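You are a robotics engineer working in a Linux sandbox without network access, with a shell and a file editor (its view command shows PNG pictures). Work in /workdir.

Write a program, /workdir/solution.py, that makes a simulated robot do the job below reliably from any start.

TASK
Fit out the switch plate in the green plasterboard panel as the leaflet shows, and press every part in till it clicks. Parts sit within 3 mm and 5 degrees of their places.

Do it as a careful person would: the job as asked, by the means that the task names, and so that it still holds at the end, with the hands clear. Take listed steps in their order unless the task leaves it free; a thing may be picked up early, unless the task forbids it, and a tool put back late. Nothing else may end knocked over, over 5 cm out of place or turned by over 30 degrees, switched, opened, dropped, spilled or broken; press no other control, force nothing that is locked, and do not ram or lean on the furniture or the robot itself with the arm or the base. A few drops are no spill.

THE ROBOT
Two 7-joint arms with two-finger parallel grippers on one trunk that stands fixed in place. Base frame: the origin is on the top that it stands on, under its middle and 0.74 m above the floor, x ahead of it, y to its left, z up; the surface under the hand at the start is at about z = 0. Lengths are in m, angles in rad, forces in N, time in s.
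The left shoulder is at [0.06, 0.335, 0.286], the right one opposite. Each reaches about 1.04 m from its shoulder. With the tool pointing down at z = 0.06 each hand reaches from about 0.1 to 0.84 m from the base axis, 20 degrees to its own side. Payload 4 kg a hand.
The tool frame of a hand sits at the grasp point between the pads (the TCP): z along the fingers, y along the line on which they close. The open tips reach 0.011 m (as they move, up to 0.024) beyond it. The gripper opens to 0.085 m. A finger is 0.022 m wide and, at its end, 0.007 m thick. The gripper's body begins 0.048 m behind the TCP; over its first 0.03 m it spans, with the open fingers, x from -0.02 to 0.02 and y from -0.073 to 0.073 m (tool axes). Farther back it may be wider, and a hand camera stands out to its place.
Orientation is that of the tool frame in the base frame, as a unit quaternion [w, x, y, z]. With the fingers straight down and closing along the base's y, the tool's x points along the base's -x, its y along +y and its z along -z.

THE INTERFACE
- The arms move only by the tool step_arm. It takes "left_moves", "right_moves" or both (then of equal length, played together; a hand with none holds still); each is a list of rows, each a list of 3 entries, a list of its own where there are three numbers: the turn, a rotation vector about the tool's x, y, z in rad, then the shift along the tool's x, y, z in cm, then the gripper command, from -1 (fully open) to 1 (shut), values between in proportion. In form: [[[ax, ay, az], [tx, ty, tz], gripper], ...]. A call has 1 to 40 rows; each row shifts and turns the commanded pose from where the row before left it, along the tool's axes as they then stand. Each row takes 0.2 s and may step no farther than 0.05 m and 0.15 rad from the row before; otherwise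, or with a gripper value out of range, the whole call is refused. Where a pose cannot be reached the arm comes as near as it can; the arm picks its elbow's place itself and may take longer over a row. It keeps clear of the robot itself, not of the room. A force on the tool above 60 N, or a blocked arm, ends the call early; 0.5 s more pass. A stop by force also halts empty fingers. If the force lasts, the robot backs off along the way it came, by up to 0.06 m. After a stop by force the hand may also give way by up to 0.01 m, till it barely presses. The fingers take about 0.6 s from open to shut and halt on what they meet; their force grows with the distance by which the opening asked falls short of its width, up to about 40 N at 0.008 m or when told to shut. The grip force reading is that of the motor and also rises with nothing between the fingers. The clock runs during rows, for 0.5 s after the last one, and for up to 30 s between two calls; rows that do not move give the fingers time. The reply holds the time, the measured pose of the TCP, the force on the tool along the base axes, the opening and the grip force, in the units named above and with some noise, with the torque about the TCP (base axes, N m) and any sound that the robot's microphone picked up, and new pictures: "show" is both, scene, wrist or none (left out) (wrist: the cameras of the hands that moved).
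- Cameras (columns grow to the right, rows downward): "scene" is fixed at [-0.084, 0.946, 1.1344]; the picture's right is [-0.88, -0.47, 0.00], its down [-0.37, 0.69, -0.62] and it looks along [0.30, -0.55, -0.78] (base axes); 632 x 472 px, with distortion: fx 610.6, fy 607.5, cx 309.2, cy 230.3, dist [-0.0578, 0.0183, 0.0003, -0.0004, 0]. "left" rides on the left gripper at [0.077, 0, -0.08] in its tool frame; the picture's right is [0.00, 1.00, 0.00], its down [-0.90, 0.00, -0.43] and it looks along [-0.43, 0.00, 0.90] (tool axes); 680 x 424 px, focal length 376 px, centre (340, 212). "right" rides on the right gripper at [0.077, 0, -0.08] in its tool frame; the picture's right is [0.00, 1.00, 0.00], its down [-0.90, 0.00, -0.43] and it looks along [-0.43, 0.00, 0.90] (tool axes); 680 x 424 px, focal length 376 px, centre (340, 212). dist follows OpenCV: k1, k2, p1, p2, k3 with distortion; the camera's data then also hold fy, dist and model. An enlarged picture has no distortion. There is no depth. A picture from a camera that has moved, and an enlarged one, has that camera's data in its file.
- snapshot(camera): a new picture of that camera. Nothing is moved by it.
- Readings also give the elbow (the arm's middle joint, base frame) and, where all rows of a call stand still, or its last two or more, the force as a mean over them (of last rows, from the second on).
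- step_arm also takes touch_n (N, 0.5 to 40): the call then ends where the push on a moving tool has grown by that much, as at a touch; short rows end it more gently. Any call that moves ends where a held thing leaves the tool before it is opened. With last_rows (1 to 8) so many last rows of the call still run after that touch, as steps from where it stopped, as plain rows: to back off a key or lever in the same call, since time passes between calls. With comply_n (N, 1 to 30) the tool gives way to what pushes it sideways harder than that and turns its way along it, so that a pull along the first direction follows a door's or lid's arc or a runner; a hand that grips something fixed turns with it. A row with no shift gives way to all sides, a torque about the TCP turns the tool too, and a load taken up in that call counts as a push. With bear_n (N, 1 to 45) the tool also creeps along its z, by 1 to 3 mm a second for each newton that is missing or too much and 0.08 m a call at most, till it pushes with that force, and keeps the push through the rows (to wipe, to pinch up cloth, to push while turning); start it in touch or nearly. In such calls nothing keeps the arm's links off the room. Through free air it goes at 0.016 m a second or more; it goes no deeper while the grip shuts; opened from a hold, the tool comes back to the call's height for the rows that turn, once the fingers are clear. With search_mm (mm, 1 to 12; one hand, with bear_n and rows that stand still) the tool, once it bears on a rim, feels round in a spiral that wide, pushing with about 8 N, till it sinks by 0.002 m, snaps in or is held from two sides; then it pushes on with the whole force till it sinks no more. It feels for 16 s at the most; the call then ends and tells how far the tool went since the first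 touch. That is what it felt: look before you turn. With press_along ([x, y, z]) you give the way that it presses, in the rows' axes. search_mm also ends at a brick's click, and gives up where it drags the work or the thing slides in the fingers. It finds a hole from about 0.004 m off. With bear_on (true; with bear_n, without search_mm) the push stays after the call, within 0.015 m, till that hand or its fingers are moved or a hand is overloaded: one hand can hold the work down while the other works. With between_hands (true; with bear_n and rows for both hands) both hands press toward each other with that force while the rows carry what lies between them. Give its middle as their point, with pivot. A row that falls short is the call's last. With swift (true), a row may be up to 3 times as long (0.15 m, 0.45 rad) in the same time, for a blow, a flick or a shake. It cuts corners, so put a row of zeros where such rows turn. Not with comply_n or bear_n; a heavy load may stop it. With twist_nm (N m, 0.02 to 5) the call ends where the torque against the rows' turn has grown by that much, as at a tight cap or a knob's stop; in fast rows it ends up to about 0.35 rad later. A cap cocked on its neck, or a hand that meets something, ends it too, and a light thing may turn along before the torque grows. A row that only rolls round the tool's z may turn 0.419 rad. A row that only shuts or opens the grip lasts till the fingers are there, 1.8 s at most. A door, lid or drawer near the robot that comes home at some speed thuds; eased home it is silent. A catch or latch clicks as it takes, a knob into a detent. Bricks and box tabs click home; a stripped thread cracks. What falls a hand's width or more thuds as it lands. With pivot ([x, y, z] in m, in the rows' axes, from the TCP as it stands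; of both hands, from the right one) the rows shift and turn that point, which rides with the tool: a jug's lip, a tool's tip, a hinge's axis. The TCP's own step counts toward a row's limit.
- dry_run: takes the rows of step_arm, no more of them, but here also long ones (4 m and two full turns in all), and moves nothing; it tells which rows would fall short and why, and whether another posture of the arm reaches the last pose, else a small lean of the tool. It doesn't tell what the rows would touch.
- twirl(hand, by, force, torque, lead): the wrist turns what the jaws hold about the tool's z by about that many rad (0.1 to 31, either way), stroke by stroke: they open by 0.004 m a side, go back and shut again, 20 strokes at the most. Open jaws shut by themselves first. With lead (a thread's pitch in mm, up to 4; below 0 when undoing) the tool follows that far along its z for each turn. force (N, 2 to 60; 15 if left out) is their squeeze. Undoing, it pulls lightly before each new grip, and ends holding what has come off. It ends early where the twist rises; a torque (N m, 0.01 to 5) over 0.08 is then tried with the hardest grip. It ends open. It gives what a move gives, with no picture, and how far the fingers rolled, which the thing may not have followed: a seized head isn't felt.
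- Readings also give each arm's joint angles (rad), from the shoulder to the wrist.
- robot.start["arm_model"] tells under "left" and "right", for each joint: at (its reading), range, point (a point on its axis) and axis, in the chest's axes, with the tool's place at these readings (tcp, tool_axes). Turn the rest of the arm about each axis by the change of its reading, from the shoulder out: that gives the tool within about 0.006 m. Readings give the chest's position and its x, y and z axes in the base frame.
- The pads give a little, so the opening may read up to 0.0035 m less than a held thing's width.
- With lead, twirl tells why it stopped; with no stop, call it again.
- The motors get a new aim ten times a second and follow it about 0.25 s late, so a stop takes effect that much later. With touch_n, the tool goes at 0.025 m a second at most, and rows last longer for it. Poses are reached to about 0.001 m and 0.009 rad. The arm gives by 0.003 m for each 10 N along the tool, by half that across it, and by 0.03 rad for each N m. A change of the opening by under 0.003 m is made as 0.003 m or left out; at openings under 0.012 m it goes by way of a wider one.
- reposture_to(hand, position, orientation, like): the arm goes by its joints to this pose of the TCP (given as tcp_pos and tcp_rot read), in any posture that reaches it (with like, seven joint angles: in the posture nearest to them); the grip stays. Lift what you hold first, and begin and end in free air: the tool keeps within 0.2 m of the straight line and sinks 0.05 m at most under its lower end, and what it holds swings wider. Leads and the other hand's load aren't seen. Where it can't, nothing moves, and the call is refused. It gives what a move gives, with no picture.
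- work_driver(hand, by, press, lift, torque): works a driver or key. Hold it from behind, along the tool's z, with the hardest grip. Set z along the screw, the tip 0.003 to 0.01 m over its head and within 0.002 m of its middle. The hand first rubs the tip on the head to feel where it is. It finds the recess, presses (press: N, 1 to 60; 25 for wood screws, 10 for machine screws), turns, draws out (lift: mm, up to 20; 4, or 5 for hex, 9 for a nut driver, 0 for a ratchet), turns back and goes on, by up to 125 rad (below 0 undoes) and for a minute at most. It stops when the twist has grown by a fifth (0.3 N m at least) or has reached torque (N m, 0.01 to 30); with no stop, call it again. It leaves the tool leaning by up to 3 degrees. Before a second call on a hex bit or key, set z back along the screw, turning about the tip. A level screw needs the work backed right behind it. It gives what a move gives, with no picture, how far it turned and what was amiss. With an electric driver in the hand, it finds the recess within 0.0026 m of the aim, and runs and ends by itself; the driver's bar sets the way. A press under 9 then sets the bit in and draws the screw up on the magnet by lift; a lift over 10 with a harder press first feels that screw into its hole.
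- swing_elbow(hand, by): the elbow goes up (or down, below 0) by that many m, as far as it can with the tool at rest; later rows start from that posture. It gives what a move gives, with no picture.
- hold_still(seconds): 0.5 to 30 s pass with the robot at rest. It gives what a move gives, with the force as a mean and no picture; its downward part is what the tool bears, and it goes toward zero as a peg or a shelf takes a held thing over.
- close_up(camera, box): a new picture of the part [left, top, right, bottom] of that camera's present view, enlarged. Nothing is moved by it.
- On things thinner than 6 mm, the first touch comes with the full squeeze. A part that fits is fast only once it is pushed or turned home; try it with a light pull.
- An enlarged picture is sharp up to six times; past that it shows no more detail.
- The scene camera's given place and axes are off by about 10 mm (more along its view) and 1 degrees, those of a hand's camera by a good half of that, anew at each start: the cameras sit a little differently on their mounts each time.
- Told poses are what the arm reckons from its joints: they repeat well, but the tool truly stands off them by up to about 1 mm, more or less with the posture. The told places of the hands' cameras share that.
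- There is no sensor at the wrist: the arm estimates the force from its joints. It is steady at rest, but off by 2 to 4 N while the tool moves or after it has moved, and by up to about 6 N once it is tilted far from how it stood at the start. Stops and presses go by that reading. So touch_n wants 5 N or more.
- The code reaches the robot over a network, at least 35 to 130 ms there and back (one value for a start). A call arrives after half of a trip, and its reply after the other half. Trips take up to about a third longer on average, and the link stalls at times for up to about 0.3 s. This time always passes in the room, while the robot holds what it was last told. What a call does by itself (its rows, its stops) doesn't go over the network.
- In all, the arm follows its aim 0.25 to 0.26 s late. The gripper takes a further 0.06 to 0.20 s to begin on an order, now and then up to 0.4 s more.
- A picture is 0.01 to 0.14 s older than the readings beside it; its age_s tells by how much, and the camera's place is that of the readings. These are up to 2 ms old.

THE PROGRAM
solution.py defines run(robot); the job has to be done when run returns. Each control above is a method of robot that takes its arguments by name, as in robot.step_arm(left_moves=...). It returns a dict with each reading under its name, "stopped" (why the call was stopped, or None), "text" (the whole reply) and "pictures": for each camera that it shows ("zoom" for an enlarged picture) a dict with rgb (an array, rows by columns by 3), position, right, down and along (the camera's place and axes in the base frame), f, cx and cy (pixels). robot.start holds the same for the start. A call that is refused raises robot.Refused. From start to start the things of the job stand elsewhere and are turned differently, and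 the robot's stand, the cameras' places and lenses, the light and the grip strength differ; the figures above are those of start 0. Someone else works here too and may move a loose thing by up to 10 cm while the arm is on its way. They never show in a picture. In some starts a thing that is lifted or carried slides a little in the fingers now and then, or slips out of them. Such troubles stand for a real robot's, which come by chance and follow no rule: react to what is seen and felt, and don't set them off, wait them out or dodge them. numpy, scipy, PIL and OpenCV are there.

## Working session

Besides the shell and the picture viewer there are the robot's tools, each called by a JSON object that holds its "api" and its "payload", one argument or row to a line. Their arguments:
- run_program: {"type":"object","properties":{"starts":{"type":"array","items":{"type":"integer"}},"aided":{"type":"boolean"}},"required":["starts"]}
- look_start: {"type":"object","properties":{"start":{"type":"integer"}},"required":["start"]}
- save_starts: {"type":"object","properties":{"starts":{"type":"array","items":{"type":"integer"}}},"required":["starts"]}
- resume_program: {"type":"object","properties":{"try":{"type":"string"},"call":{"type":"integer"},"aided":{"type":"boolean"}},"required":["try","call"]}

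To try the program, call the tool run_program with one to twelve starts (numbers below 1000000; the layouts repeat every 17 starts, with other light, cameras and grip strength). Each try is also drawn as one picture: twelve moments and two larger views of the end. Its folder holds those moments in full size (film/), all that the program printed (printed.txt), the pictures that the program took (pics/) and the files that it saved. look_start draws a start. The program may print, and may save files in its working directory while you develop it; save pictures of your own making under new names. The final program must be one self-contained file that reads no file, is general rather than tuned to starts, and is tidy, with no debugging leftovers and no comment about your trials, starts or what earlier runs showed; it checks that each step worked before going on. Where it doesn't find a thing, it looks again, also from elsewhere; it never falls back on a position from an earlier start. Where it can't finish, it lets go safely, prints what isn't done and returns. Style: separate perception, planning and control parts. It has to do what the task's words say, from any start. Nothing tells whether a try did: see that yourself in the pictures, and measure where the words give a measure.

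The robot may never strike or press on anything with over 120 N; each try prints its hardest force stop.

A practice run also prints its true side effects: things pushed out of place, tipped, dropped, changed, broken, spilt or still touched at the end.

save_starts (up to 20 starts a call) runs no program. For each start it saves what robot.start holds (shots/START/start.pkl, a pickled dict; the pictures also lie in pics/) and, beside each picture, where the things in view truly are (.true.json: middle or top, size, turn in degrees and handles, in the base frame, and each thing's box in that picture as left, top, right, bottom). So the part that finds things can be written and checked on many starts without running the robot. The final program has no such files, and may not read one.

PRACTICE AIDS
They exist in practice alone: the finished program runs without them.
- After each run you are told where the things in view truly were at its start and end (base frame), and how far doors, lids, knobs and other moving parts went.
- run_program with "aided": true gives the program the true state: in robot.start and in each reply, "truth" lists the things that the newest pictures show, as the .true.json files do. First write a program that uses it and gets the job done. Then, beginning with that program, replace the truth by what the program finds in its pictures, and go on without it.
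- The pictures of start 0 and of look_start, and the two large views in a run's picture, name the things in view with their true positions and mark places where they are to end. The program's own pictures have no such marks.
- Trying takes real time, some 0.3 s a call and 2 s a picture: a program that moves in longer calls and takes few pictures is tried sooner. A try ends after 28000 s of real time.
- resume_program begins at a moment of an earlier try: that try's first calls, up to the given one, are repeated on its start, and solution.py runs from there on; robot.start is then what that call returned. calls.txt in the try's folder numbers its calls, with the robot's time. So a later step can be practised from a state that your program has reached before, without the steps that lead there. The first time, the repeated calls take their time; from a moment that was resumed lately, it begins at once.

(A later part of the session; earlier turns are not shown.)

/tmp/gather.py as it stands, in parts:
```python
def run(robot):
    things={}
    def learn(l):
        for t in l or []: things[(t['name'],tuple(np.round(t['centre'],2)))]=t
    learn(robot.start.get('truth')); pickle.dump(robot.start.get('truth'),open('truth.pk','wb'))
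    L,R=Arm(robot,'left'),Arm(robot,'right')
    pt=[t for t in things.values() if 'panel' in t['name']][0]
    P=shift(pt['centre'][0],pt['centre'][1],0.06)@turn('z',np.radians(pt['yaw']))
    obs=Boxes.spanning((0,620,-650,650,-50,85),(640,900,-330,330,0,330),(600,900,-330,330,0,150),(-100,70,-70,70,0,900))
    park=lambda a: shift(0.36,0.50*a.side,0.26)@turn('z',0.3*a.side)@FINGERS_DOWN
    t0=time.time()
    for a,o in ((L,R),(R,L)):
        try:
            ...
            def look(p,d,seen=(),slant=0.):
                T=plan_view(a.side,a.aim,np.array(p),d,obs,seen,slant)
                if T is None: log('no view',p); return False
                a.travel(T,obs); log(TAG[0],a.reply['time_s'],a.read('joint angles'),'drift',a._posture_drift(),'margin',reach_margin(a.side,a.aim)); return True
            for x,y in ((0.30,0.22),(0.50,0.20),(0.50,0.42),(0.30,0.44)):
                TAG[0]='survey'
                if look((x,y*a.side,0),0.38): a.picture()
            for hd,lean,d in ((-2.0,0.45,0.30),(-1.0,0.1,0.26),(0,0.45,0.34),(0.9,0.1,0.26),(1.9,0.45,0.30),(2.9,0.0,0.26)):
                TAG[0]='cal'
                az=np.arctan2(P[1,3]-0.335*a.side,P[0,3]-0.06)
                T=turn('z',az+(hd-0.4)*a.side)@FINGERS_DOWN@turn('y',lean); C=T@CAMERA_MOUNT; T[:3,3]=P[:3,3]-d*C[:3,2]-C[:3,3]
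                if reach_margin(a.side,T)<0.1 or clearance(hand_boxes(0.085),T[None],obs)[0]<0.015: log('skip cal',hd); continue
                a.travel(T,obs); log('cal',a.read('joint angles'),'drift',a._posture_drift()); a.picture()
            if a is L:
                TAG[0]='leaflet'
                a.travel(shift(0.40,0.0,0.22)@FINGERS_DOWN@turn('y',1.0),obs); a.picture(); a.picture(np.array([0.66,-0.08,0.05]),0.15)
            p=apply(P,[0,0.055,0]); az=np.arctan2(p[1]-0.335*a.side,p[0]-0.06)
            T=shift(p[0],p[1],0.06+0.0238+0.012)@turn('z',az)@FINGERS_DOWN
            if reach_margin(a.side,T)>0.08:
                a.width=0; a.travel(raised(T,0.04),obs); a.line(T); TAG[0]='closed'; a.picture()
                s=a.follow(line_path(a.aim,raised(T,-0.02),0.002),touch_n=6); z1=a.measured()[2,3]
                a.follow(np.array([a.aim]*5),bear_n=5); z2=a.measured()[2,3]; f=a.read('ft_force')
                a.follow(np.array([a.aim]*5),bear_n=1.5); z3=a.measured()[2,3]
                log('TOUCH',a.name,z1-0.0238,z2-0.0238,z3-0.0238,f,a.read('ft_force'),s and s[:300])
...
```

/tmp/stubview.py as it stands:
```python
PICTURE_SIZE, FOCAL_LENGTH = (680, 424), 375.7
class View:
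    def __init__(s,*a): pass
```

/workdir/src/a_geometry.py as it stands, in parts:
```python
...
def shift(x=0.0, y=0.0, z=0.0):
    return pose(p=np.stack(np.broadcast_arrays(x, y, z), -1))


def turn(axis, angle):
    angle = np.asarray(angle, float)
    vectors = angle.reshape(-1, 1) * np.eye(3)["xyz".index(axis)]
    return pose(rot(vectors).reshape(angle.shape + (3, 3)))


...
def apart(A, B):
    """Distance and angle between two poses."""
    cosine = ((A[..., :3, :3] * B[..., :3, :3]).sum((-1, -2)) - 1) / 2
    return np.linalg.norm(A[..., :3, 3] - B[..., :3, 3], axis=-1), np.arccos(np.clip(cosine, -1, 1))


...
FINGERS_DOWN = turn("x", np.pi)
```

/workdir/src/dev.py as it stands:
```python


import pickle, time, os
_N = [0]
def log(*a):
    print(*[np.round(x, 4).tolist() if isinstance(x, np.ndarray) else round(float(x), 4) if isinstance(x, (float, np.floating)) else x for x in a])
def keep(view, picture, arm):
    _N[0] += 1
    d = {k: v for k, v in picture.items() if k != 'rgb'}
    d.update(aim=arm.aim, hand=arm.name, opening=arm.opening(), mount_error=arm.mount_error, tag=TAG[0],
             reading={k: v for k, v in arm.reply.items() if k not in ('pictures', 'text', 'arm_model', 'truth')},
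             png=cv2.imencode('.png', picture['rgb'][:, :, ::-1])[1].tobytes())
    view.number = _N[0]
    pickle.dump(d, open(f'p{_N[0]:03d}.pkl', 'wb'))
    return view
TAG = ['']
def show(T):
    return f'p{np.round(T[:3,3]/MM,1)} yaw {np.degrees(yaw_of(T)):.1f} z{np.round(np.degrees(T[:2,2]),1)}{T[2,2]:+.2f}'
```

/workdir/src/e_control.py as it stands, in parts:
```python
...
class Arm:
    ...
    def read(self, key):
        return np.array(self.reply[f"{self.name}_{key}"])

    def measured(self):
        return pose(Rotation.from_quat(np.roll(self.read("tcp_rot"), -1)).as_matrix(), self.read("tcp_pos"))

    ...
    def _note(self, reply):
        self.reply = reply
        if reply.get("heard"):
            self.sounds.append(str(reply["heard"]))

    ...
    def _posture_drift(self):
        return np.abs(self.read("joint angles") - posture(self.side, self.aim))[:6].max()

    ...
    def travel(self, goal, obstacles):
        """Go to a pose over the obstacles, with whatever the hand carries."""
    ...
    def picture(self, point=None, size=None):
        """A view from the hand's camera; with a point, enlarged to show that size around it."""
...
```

{"api": "run_program", "payload": {
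  "starts": [0,1,2],
  "aided": true
}}

```text
start 0: the program ran to its end; ended at 131 s after 112 calls; force stops 0; side effects: none; picture: runs/011_start0/film.png
truly, at the start (base frame, m): plasterboard panel middle [0.299, 0.003, 0.03], turned 165.0 degrees; support frame middle [0.402, 0.496, 0.013], turned 16.0 degrees; socket module middle [0.277, 0.37, 0.03], turned 149.0 degrees; switch module middle [0.589, 0.386, 0.017], turned 9.0 degrees; switch module middle [0.481, 0.348, 0.02], turned -168.0 degrees; rocker middle [0.217, -0.276, 0.005], turned 13.0 degrees; aerial module middle [0.59, 0.297, 0.017], turned -14.0 degrees; data module middle [0.471, 0.254, 0.02], turned 162.0 degrees; dimmer module middle [0.328, 0.253, 0.034], turned -100.0 degrees; round hole cover middle [0.361, -0.169, 0.014], turned -145.0 degrees; square hole cover middle [0.382, -0.23, 0.014], turned 101.0 degrees; dimmer cover middle [0.465, -0.185, 0.014], turned -90.0 degrees; front frame middle [0.42, -0.333, 0.016], turned 0.0 degrees; dimmer knob middle [0.565, -0.225, 0.017], turned -114.0 degrees; dust stopper middle [0.525, -0.159, 0.023], turned -167.0 degrees; cover board middle [0.42, -0.265, 0.005], turned -90.0 degrees
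truly, at the end (base frame, m): plasterboard panel middle [0.299, 0.003, 0.03], turned 165.0 degrees; support frame middle [0.402, 0.496, 0.013], turned 16.0 degrees; socket module middle [0.277, 0.37, 0.03], turned 149.0 degrees; switch module middle [0.589, 0.386, 0.017], turned 9.0 degrees; rocker middle [0.289, -0.194, 0.014], turned -63.0 degrees; switch module middle [0.481, 0.348, 0.02], turned -168.0 degrees; rocker middle [0.217, -0.276, 0.005], turned 13.0 degrees; data module middle [0.471, 0.254, 0.02], turned 162.0 degrees; dimmer module middle [0.328, 0.253, 0.034], turned -100.0 degrees; round hole cover middle [0.361, -0.169, 0.014], turned -145.0 degrees; square hole cover middle [0.382, -0.23, 0.014], turned 101.0 degrees; dimmer cover middle [0.465, -0.185, 0.014], turned -90.0 degrees; front frame middle [0.42, -0.333, 0.016], turned 0.0 degrees; dimmer knob middle [0.565, -0.225, 0.017], turned -114.0 degrees; dust stopper middle [0.525, -0.159, 0.023], turned -167.0 degrees; cover board middle [0.42, -0.265, 0.005], turned -90.0 degrees
6, -0.031, 1.012, -2.4]
SETBACK no path for the left hand
reposture 1.5 [-0.497, 0.14, 0.026, 1.869, -0.003, 1.129, 0.222] [-0.5043, 0.1353, 0.0, 1.8758, -0.0008, 1.1286, 0.2013] time_s: 46.0
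survey 49.2 [-0.199, -0.52, -0.19, 2.402, -0.412, 0.895, 0.74] drift 0.507 margin 0.3191
survey 51.9 [-0.213, 0.066, -0.377, 2.025, -0.22, 0.646, 0.515] drift 0.3799 margin 0.5013
survey 54.1 [-0.445, 0.026, -0.12, 2.054, -0.22, 0.649, 0.475] drift 0.1386 margin 0.4918
survey 56.6 [-0.625, -0.49, 0.049, 2.398, -0.206, 0.829, 0.524] drift 0.0563 margin 0.3217
cal [0.267, 0.853, -1.044, 1.215, 0.335, 1.691, 2.135] drift 1.044
cal [0.351, 0.452, -0.803, 1.749, 0.255, 1.052, 1.136] drift 0.803
cal [-0.052, -0.051, -0.693, 2.046, -0.436, 0.829, 0.96] drift 0.754
cal [0.648, 0.347, -0.417, 1.785, 0.239, 0.965, -0.71] drift 0.417
skip cal 1.9
cal [0.885, 0.283, -0.009, 1.845, 0.005, 1.018, -2.44] drift 0.0171
TOUCH right 0.0601 0.0601 0.0621 [0.0, 0.1, 6.3] [0.3, -0.2, 1.2] stopped in row 8 (right hand): the force on the tool changed by as much as was asked; the commanded pose now lies on the row's line, as far along as the tool got
rocker 91.5 [0.019, 0.204, -0.323, 2.337, 0.073, 0.761, -0.136] drift 0.323 margin 0.4748
rocker 95.9 [0.304, 0.239, 0.099, 2.295, -0.01, 0.895, -2.044] drift 0.099 margin 0.6045
round hole cover 97.8 [0.422, 0.279, 0.003, 2.114, 0.002, 0.747, -1.988] drift 0.0135 margin 0.6007
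round hole cover 101.0 [0.583, 0.459, -0.236, 1.901, 0.426, 0.993, -1.354] drift 0.236 margin 0.8121
square hole cover 102.7 [0.445, 0.452, -0.148, 1.899, 0.367, 0.99, -1.36] drift 0.148 margin 0.8265
square hole cover 106.0 [0.304, 0.267, 0.094, 2.133, -0.04, 0.744, -2.018] drift 0.094 margin 0.5942
dimmer cover 107.7 [0.326, 0.44, 0.054, 1.848, -0.033, 0.855, -2.089] drift 0.054 margin 0.7056
dimmer cover 110.9 [0.456, 0.623, -0.141, 1.576, 0.363, 1.133, -1.304] drift 0.141 margin 0.9177
front frame 113.0 [0.171, 0.428, -0.068, 1.634, 0.302, 1.237, -1.159] drift 0.068 margin 0.806
front frame 116.3 [0.0, 0.157, 0.197, 1.974, -0.038, 1.011, -1.878] drift 0.197 margin 0.8607
dimmer knob 119.9 [0.827, 0.649, 0.054, 1.897, 1.002, 0.897, -2.34] drift 0.054 margin 0.6952
dimmer knob 124.8 [-0.164, 0.536, -0.157, 1.765, -0.279, 0.796, -2.639] drift 0.157 margin 0.4993
dust stopper 127.3 [0.187, 0.553, -0.199, 1.625, 0.131, 0.977, -2.522] drift 0.199 margin 0.6277
dust stopper 131.0 [0.955, 0.902, -0.068, 1.477, 0.838, 1.396, -2.491] drift 0.068 margin 0.5952
real 92.6701 [] []

start 1: the program ran to its end; ended at 144 s after 121 calls; force stops 0; side effects: none; picture: runs/011_start1/film.png
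truly, at the start (base frame, m): plasterboard panel middle [0.296, 0.018, 0.03], turned 13.0 degrees; support frame middle [0.378, 0.432, 0.015], turned 15.0 degrees; socket module middle [0.227, 0.326, 0.03], turned 17.0 degrees; switch module middle [0.397, 0.305, 0.02], turned 28.0 degrees; rocker middle [0.209, -0.203, 0.01], turned -15.0 degrees; switch module middle [0.327, 0.231, 0.02], turned 51.0 degrees; rocker middle [0.236, -0.293, 0.014], turned 44.0 degrees; aerial module middle [0.545, 0.275, 0.016], turned 14.0 degrees; data module middle [0.3, 0.296, 0.02], turned -25.0 degrees; dimmer module middle [0.215, 0.233, 0.034], turned 38.0 degrees; round hole cover middle [0.335, -0.235, 0.014], turned -90.0 degrees; square hole cover middle [0.335, -0.295, 0.014], turned -90.0 degrees; dimmer cover middle [0.485, -0.199, 0.014], turned 83.0 degrees; front frame middle [0.37, -0.383, 0.016], turned 0.0 degrees; dimmer knob middle [0.394, -0.289, 0.017], turned -78.0 degrees; dust stopper middle [0.422, -0.187, 0.02], turned -172.0 degrees
truly, at the end (base frame, m): plasterboard panel middle [0.296, 0.018, 0.03], turned 13.0 degrees; support frame middle [0.378, 0.432, 0.015], turned 15.0 degrees; socket module middle [0.227, 0.326, 0.03], turned 17.0 degrees; switch module middle [0.397, 0.305, 0.02], turned 28.0 degrees; rocker middle [0.209, -0.203, 0.01], turned -15.0 degrees; switch module middle [0.327, 0.231, 0.02], turned 51.0 degrees; rocker middle [0.236, -0.293, 0.014], turned 44.0 degrees; aerial module middle [0.545, 0.275, 0.016], turned 14.0 degrees; data module middle [0.3, 0.296, 0.02], turned -25.0 degrees; dimmer module middle [0.215, 0.233, 0.034], turned 38.0 degrees; round hole cover middle [0.335, -0.235, 0.014], turned -90.0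 degrees; square hole cover middle [0.335, -0.295, 0.014], turned -90.0 degrees; dimmer cover middle [0.485, -0.199, 0.014], turned 83.0 degrees; front frame middle [0.37, -0.383, 0.016], turned 0.0 degrees; dimmer knob middle [0.394, -0.289, 0.017], turned -78.0 degrees; dust stopper middle [0.422, -0.187, 0.02], turned -172.0 degrees
9, 0.74] drift 0.5148 margin 0.3179
survey 52.9 [-0.222, 0.066, -0.387, 2.019, -0.213, 0.651, 0.508] drift 0.3899 margin 0.5027
survey 55.1 [-0.456, 0.028, -0.131, 2.058, -0.225, 0.641, 0.475] drift 0.1498 margin 0.4904
survey 57.6 [-0.635, -0.49, 0.049, 2.402, -0.213, 0.826, 0.536] drift 0.0495 margin 0.3203
cal [0.311, 0.885, -1.066, 1.169, 0.365, 1.719, 2.119] drift 1.066
cal [0.375, 0.483, -0.826, 1.716, 0.286, 1.07, 1.114] drift 0.826
cal [-0.047, -0.023, -0.747, 2.03, -0.405, 0.803, 0.915] drift 0.7862
cal [0.682, 0.368, -0.408, 1.752, 0.239, 0.976, -0.707] drift 0.408
cal [1.166, 0.414, -0.291, 1.637, 0.548, 1.335, -2.155] drift 0.291
cal [0.819, 0.309, -0.131, 1.81, 0.049, 1.028, -2.487] drift 0.131
TOUCH right 0.0603 0.0602 0.0602 [-0.7, -1.2, 5.2] [-0.4, -0.1, 2.5] stopped in row 10 (right hand): the force on the tool changed by as much as was asked; the commanded pose now lies on the row's line, as far along as the tool got
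rocker 97.0 [-0.065, 0.136, -0.845, 2.396, 0.173, 0.66, -0.124] drift 0.845 margin 0.307
rocker 102.2 [0.049, 0.702, -1.396, 2.225, 0.675, 1.22, 1.534] drift 1.396 margin 0.7082
rocker 104.3 [-0.473, 0.651, -1.407, 2.26, 0.628, 1.187, 1.539] drift 1.407 margin 0.6201
rocker 108.4 [-1.583, 0.909, -1.318, 2.255, 0.351, 0.951, 1.389] drift 1.318 margin 0.5687
round hole cover 112.3 [-0.644, 0.604, -1.452, 2.251, 0.754, 0.965, 1.602] drift 1.452 margin 0.5493
round hole cover 115.5 [-0.548, 0.668, -1.045, 1.929, 0.38, 1.058, 0.932] drift 1.045 margin 0.8611
square hole cover 117.2 [-0.778, 0.611, -1.012, 1.984, 0.325, 1.004, 0.939] drift 1.012 margin 0.8309
square hole cover 120.5 [-0.869, 0.534, -1.431, 2.288, 0.698, 0.902, 1.597] drift 1.431 margin 0.5389
dimmer cover 122.5 [-0.389, 0.81, -1.218, 1.798, 0.834, 1.164, 1.775] drift 1.218 margin 0.5139
dimmer cover 126.6 [-0.124, 0.653, -0.728, 1.663, 0.49, 1.018, 0.284] drift 0.728 margin 0.7795
front frame 128.7 [-0.681, 0.295, -0.815, 1.899, 0.25, 1.047, 0.55] drift 0.815 margin 0.8721
front frame 131.9 [-1.082, 0.087, -0.513, 2.121, -0.297, 0.831, 0.253] drift 0.513 margin 0.6889
dimmer knob 134.8 [-0.379, 0.426, -0.703, 1.997, 0.367, 0.848, -0.007] drift 0.703 margin 0.6452
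dimmer knob 138.9 [-0.148, 0.305, -0.234, 2.073, 0.098, 0.77, -1.454] drift 0.234 margin 0.6206
dust stopper 140.6 [0.061, 0.414, -0.332, 1.902, 0.176, 0.852, -1.531] drift 0.332 margin 0.6936
dust stopper 143.9 [0.302, 0.447, -0.51, 1.958, 0.668, 0.899, -0.979] drift 0.51 margin 0.646
real 102.5099 [] []

start 2: the program ran to its end; ended at 143 s after 124 calls; force stops 0; side effects: none; picture: runs/011_start2/film.png
truly, at the start (base frame, m): plasterboard panel middle [0.328, 0.09, 0.03], turned -176.0 degrees; support frame middle [0.405, 0.457, 0.015], turned 2.0 degrees; socket module middle [0.565, 0.379, 0.03], turned -6.0 degrees; switch module middle [0.254, 0.265, 0.019], turned -88.0 degrees; rocker middle [0.343, -0.139, 0.011], turned 119.0 degrees; switch module middle [0.38, 0.369, 0.02], turned -120.0 degrees; rocker middle [0.183, -0.265, 0.005], turned 47.0 degrees; aerial module middle [0.272, 0.367, 0.02], turned -36.0 degrees; data module middle [0.375, 0.246, 0.017], turned -78.0 degrees; dimmer module middle [0.529, 0.238, 0.029], turned 16.0 degrees; round hole cover middle [0.522, -0.161, 0.014], turned 125.0 degrees; square hole cover middle [0.498, -0.237, 0.014], turned -116.0 degrees; dimmer cover middle [0.575, -0.262, 0.014], turned 41.0 degrees; front frame middle [0.375, -0.394, 0.015], turned 29.0 degrees; dimmer knob middle [0.462, -0.164, 0.017], turned 37.0 degrees; dust stopper middle [0.307, -0.227, 0.023], turned -103.0 degrees
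truly, at the end (base frame, m): plasterboard panel middle [0.328, 0.09, 0.03], turned -176.0 degrees; support frame middle [0.405, 0.457, 0.015], turned 2.0 degrees; socket module middle [0.565, 0.379, 0.03], turned -6.0 degrees; switch module middle [0.254, 0.265, 0.019], turned -88.0 degrees; rocker middle [0.343, -0.139, 0.011], turned 119.0 degrees; switch module middle [0.38, 0.369, 0.02], turned -120.0 degrees; rocker middle [0.183, -0.265, 0.005], turned 47.0 degrees; aerial module middle [0.272, 0.367, 0.02], turned -36.0 degrees; data module middle [0.375, 0.246, 0.017], turned -78.0 degrees; dimmer module middle [0.529, 0.238, 0.029], turned 16.0 degrees; round hole cover middle [0.522, -0.161, 0.014], turned 125.0 degrees; square hole cover middle [0.498, -0.237, 0.014], turned -116.0 degrees; dimmer cover middle [0.575, -0.262, 0.014], turned 41.0 degrees; front frame middle [0.375, -0.394, 0.015], turned 29.0 degrees; dimmer knob middle [0.462, -0.164, 0.017], turned 37.0 degrees; dust stopper middle [0.307, -0.227, 0.023], turned -103.0 degrees
02, 2.4, -0.414, 0.894, 0.733] drift 0.5187 margin 0.3203
survey 54.4 [-0.223, 0.061, -0.393, 2.023, -0.213, 0.646, 0.504] drift 0.393 margin 0.5016
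survey 56.7 [-0.459, 0.023, -0.133, 2.056, -0.223, 0.644, 0.476] drift 0.1531 margin 0.4909
survey 59.1 [-0.635, -0.49, 0.051, 2.4, -0.216, 0.829, 0.543] drift 0.051 margin 0.3218
cal [0.524, 1.061, -1.117, 0.745, 0.531, 1.934, 2.131] drift 1.117
cal [0.466, 0.696, -0.92, 1.442, 0.476, 1.227, 0.995] drift 0.92
cal [0.04, 0.255, -0.934, 1.829, -0.003, 0.752, 0.492] drift 0.934
cal [0.749, 0.543, -0.424, 1.484, 0.309, 1.091, -0.738] drift 0.424
cal [1.281, 0.553, -0.096, 1.382, 0.494, 1.368, -2.0] drift 0.096
cal [0.969, 0.466, 0.019, 1.557, -0.007, 1.122, -2.442] drift 0.019
TOUCH right 0.0596 0.0596 0.0596 [-0.8, -1.3, 5.1] [0.0, -0.2, 0.9] stopped in row 9 (right hand): the force on the tool changed by as much as was asked; the commanded pose now lies on the row's line, as far along as the tool got
rocker 95.2 [0.211, 0.403, -0.482, 1.997, 0.246, 0.798, -0.312] drift 0.482 margin 0.6331
rocker 99.2 [-0.084, 0.51, -1.025, 2.073, 0.572, 0.871, 1.082] drift 1.025 margin 0.5988
rocker 101.3 [-0.559, 0.442, -1.169, 2.34, 0.304, 0.894, 1.265] drift 1.169 margin 0.4187
rocker 107.7 [0.302, 0.215, -0.264, 2.351, 0.15, 0.878, -2.019] drift 0.264 margin 0.4424
round hole cover 110.4 [0.213, 0.562, -0.138, 1.637, 0.094, 0.948, -2.218] drift 0.138 margin 0.8
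round hole cover 113.7 [0.909, 0.796, -0.007, 1.557, 0.737, 1.234, -2.375] drift 0.0171 margin 0.6797
square hole cover 115.3 [0.819, 0.787, 0.051, 1.58, 0.632, 1.269, -2.433] drift 0.051 margin 0.5911
square hole cover 118.8 [0.188, 0.456, 0.026, 1.819, -0.016, 0.867, -2.513] drift 0.026 margin 0.5067
dimmer cover 120.4 [0.091, 0.487, 0.063, 1.799, -0.148, 0.728, -2.553] drift 0.063 margin 0.4406
dimmer cover 125.5 [0.588, 0.557, -0.031, 1.972, 1.065, 0.74, -1.817] drift 0.0368 margin 0.5848
front frame 128.9 [0.178, -0.157, 0.223, 2.337, 0.337, 0.771, -1.99] drift 0.2334 margin 0.4938
front frame 132.0 [0.641, 0.344, -0.3, 2.22, 0.82, 1.22, -2.377] drift 0.3 margin 0.7481
dimmer knob 134.2 [0.86, 0.658, -0.3, 1.929, 0.99, 1.171, -2.606] drift 0.3 margin 0.5626
dimmer knob 137.7 [0.051, 0.478, -0.401, 1.822, 0.229, 0.883, -2.389] drift 0.401 margin 0.7193
dust stopper 139.6 [0.002, 0.419, -0.389, 1.958, 0.134, 1.091, -2.311] drift 0.389 margin 0.8976
dust stopper 143.2 [0.894, 0.681, -0.489, 1.997, 0.724, 1.367, -2.745] drift 0.489 margin 0.5464
real 103.0902 [] []
```

```bash
cd /workdir; ls runs; cat runs/*_start0/printed.txt | cut -c1-220
```

```text
002_start1
003_start3
004_start3
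005_start3
006_start3
007_start3
008_start3
009_start3
010_start3
011_start0
011_start1
011_start2
reposture 1.0 [-0.508, 0.141, 0.014, 1.864, -0.005, 1.134, 0.227] [-0.5047, 0.1371, -0.0, 1.8702, -0.0049, 1.1338, 0.2077] time_s: 7.4
survey 9.8 [-0.23, 0.279, -0.37, 1.765, -0.173, 1.473, 2.52] drift 0.37 margin 0.4397
survey 11.8 [-0.185, 0.581, -0.257, 1.286, -0.258, 1.504, 2.093] drift 0.257 margin 0.506
survey 14.1 [-0.586, 0.532, -0.079, 1.349, -0.351, 1.499, 2.157] drift 0.079 margin 0.5396
survey 16.5 [-0.904, 0.143, 0.058, 1.922, -0.351, 1.391, 2.389] drift 0.058 margin 0.6579
cal [0.354, 0.733, -0.742, 1.244, 0.147, 1.637, 2.302] drift 0.742
cal [0.531, 0.372, -0.511, 1.768, 0.096, 1.026, 1.285] drift 0.511
cal [0.278, -0.059, -0.365, 2.063, -0.421, 0.827, 0.942] drift 0.4101
cal [0.737, 0.318, -0.278, 1.806, 0.171, 0.946, -0.648] drift 0.278
skip cal 1.9
cal [0.963, 0.267, 0.105, 1.866, -0.031, 1.012, -2.4] drift 0.105
  reposture left True [0.963, 0.267, 0.105, 1.866, -0.031, 1.012, -2.4]
SETBACK no path for the left hand
reposture 1.5 [-0.497, 0.14, 0.026, 1.869, -0.003, 1.129, 0.222] [-0.5043, 0.1353, 0.0, 1.8758, -0.0008, 1.1286, 0.2013] time_s: 46.0
survey 49.2 [-0.199, -0.52, -0.19, 2.402, -0.412, 0.895, 0.74] drift 0.507 margin 0.3191
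survey 51.9 [-0.213, 0.066, -0.377, 2.025, -0.22, 0.646, 0.515] drift 0.3799 margin 0.5013
survey 54.1 [-0.445, 0.026, -0.12, 2.054, -0.22, 0.649, 0.475] drift 0.1386 margin 0.4918
survey 56.6 [-0.625, -0.49, 0.049, 2.398, -0.206, 0.829, 0.524] drift 0.0563 margin 0.3217
cal [0.267, 0.853, -1.044, 1.215, 0.335, 1.691, 2.135] drift 1.044
cal [0.351, 0.452, -0.803, 1.749, 0.255, 1.052, 1.136] drift 0.803
cal [-0.052, -0.051, -0.693, 2.046, -0.436, 0.829, 0.96] drift 0.754
cal [0.648, 0.347, -0.417, 1.785, 0.239, 0.965, -0.71] drift 0.417
skip cal 1.9
cal [0.885, 0.283, -0.009, 1.845, 0.005, 1.018, -2.44] drift 0.0171
TOUCH right 0.0601 0.0601 0.0621 [0.0, 0.1, 6.3] [0.3, -0.2, 1.2] stopped in row 8 (right hand): the force on the tool changed by as much as was asked; the commanded pose now lies on the row's line, as far along as the t
rocker 91.5 [0.019, 0.204, -0.323, 2.337, 0.073, 0.761, -0.136] drift 0.323 margin 0.4748
rocker 95.9 [0.304, 0.239, 0.099, 2.295, -0.01, 0.895, -2.044] drift 0.099 margin 0.6045
round hole cover 97.8 [0.422, 0.279, 0.003, 2.114, 0.002, 0.747, -1.988] drift 0.0135 margin 0.6007
round hole cover 101.0 [0.583, 0.459, -0.236, 1.901, 0.426, 0.993, -1.354] drift 0.236 margin 0.8121
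square hole cover 102.7 [0.445, 0.452, -0.148, 1.899, 0.367, 0.99, -1.36] drift 0.148 margin 0.8265
square hole cover 106.0 [0.304, 0.267, 0.094, 2.133, -0.04, 0.744, -2.018] drift 0.094 margin 0.5942
dimmer cover 107.7 [0.326, 0.44, 0.054, 1.848, -0.033, 0.855, -2.089] drift 0.054 margin 0.7056
dimmer cover 110.9 [0.456, 0.623, -0.141, 1.576, 0.363, 1.133, -1.304] drift 0.141 margin 0.9177
front frame 113.0 [0.171, 0.428, -0.068, 1.634, 0.302, 1.237, -1.159] drift 0.068 margin 0.806
front frame 116.3 [0.0, 0.157, 0.197, 1.974, -0.038, 1.011, -1.878] drift 0.197 margin 0.8607
dimmer knob 119.9 [0.827, 0.649, 0.054, 1.897, 1.002, 0.897, -2.34] drift 0.054 margin 0.6952
dimmer knob 124.8 [-0.164, 0.536, -0.157, 1.765, -0.279, 0.796, -2.639] drift 0.157 margin 0.4993
dust stopper 127.3 [0.187, 0.553, -0.199, 1.625, 0.131, 0.977, -2.522] drift 0.199 margin 0.6277
dust stopper 131.0 [0.955, 0.902, -0.068, 1.477, 0.838, 1.396, -2.491] drift 0.068 margin 0.5952
real 92.6701 [] []
```

```bash
cd /workdir && python3 - <<'EOF'
import re
s=open('/tmp/gather.py').read()
s=s.replace("a.travel(shift(0.40,0.0,0.22)@FINGERS_DOWN@turn('y',1.0),obs); a.picture(); a.picture(np.array([0.66,-0.08,0.05]),0.15)",
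"a.travel(shift(0.45,-0.05,0.22)@turn('z',np.pi)@FINGERS_DOWN@turn('y',-0.3),obs); a.picture(); a.picture(np.array([0.68,-0.06,0.05]),0.2)")
s=s.replace("a.travel(T,obs); log(TAG[0]","a.travel(T,obs)\n                if a._posture_drift()>0.6:\n                    log('swing from',a.reply['time_s'],a.read('joint angles')); a._note(robot.swing_elbow(hand=a.name,by=0.2)); log(' moved',apart(a.measured(),T)[0])\n                log(TAG[0]")
s=s.replace("    learn(robot.start.get('truth')); pickle.dump(robot.start.get('truth'),open('truth.pk','wb'))","    learn(robot.start.get('truth')); pickle.dump(robot.start.get('truth'),open('truth.pk','wb'))")
open('/tmp/gather.py','w').write(s)
s=open('src/dev.py').read()
s=s.replace("for x in a])","for x in a], file=open('log.txt','a'))")
open('src/dev.py','w').write(s)
EOF
cat src/a_geometry.py src/b_shapes.py /tmp/stubview.py src/d1_kinematics.py src/e_control.py src/dev.py /tmp/gather.py > solution.py
```

```text
(no output)
```

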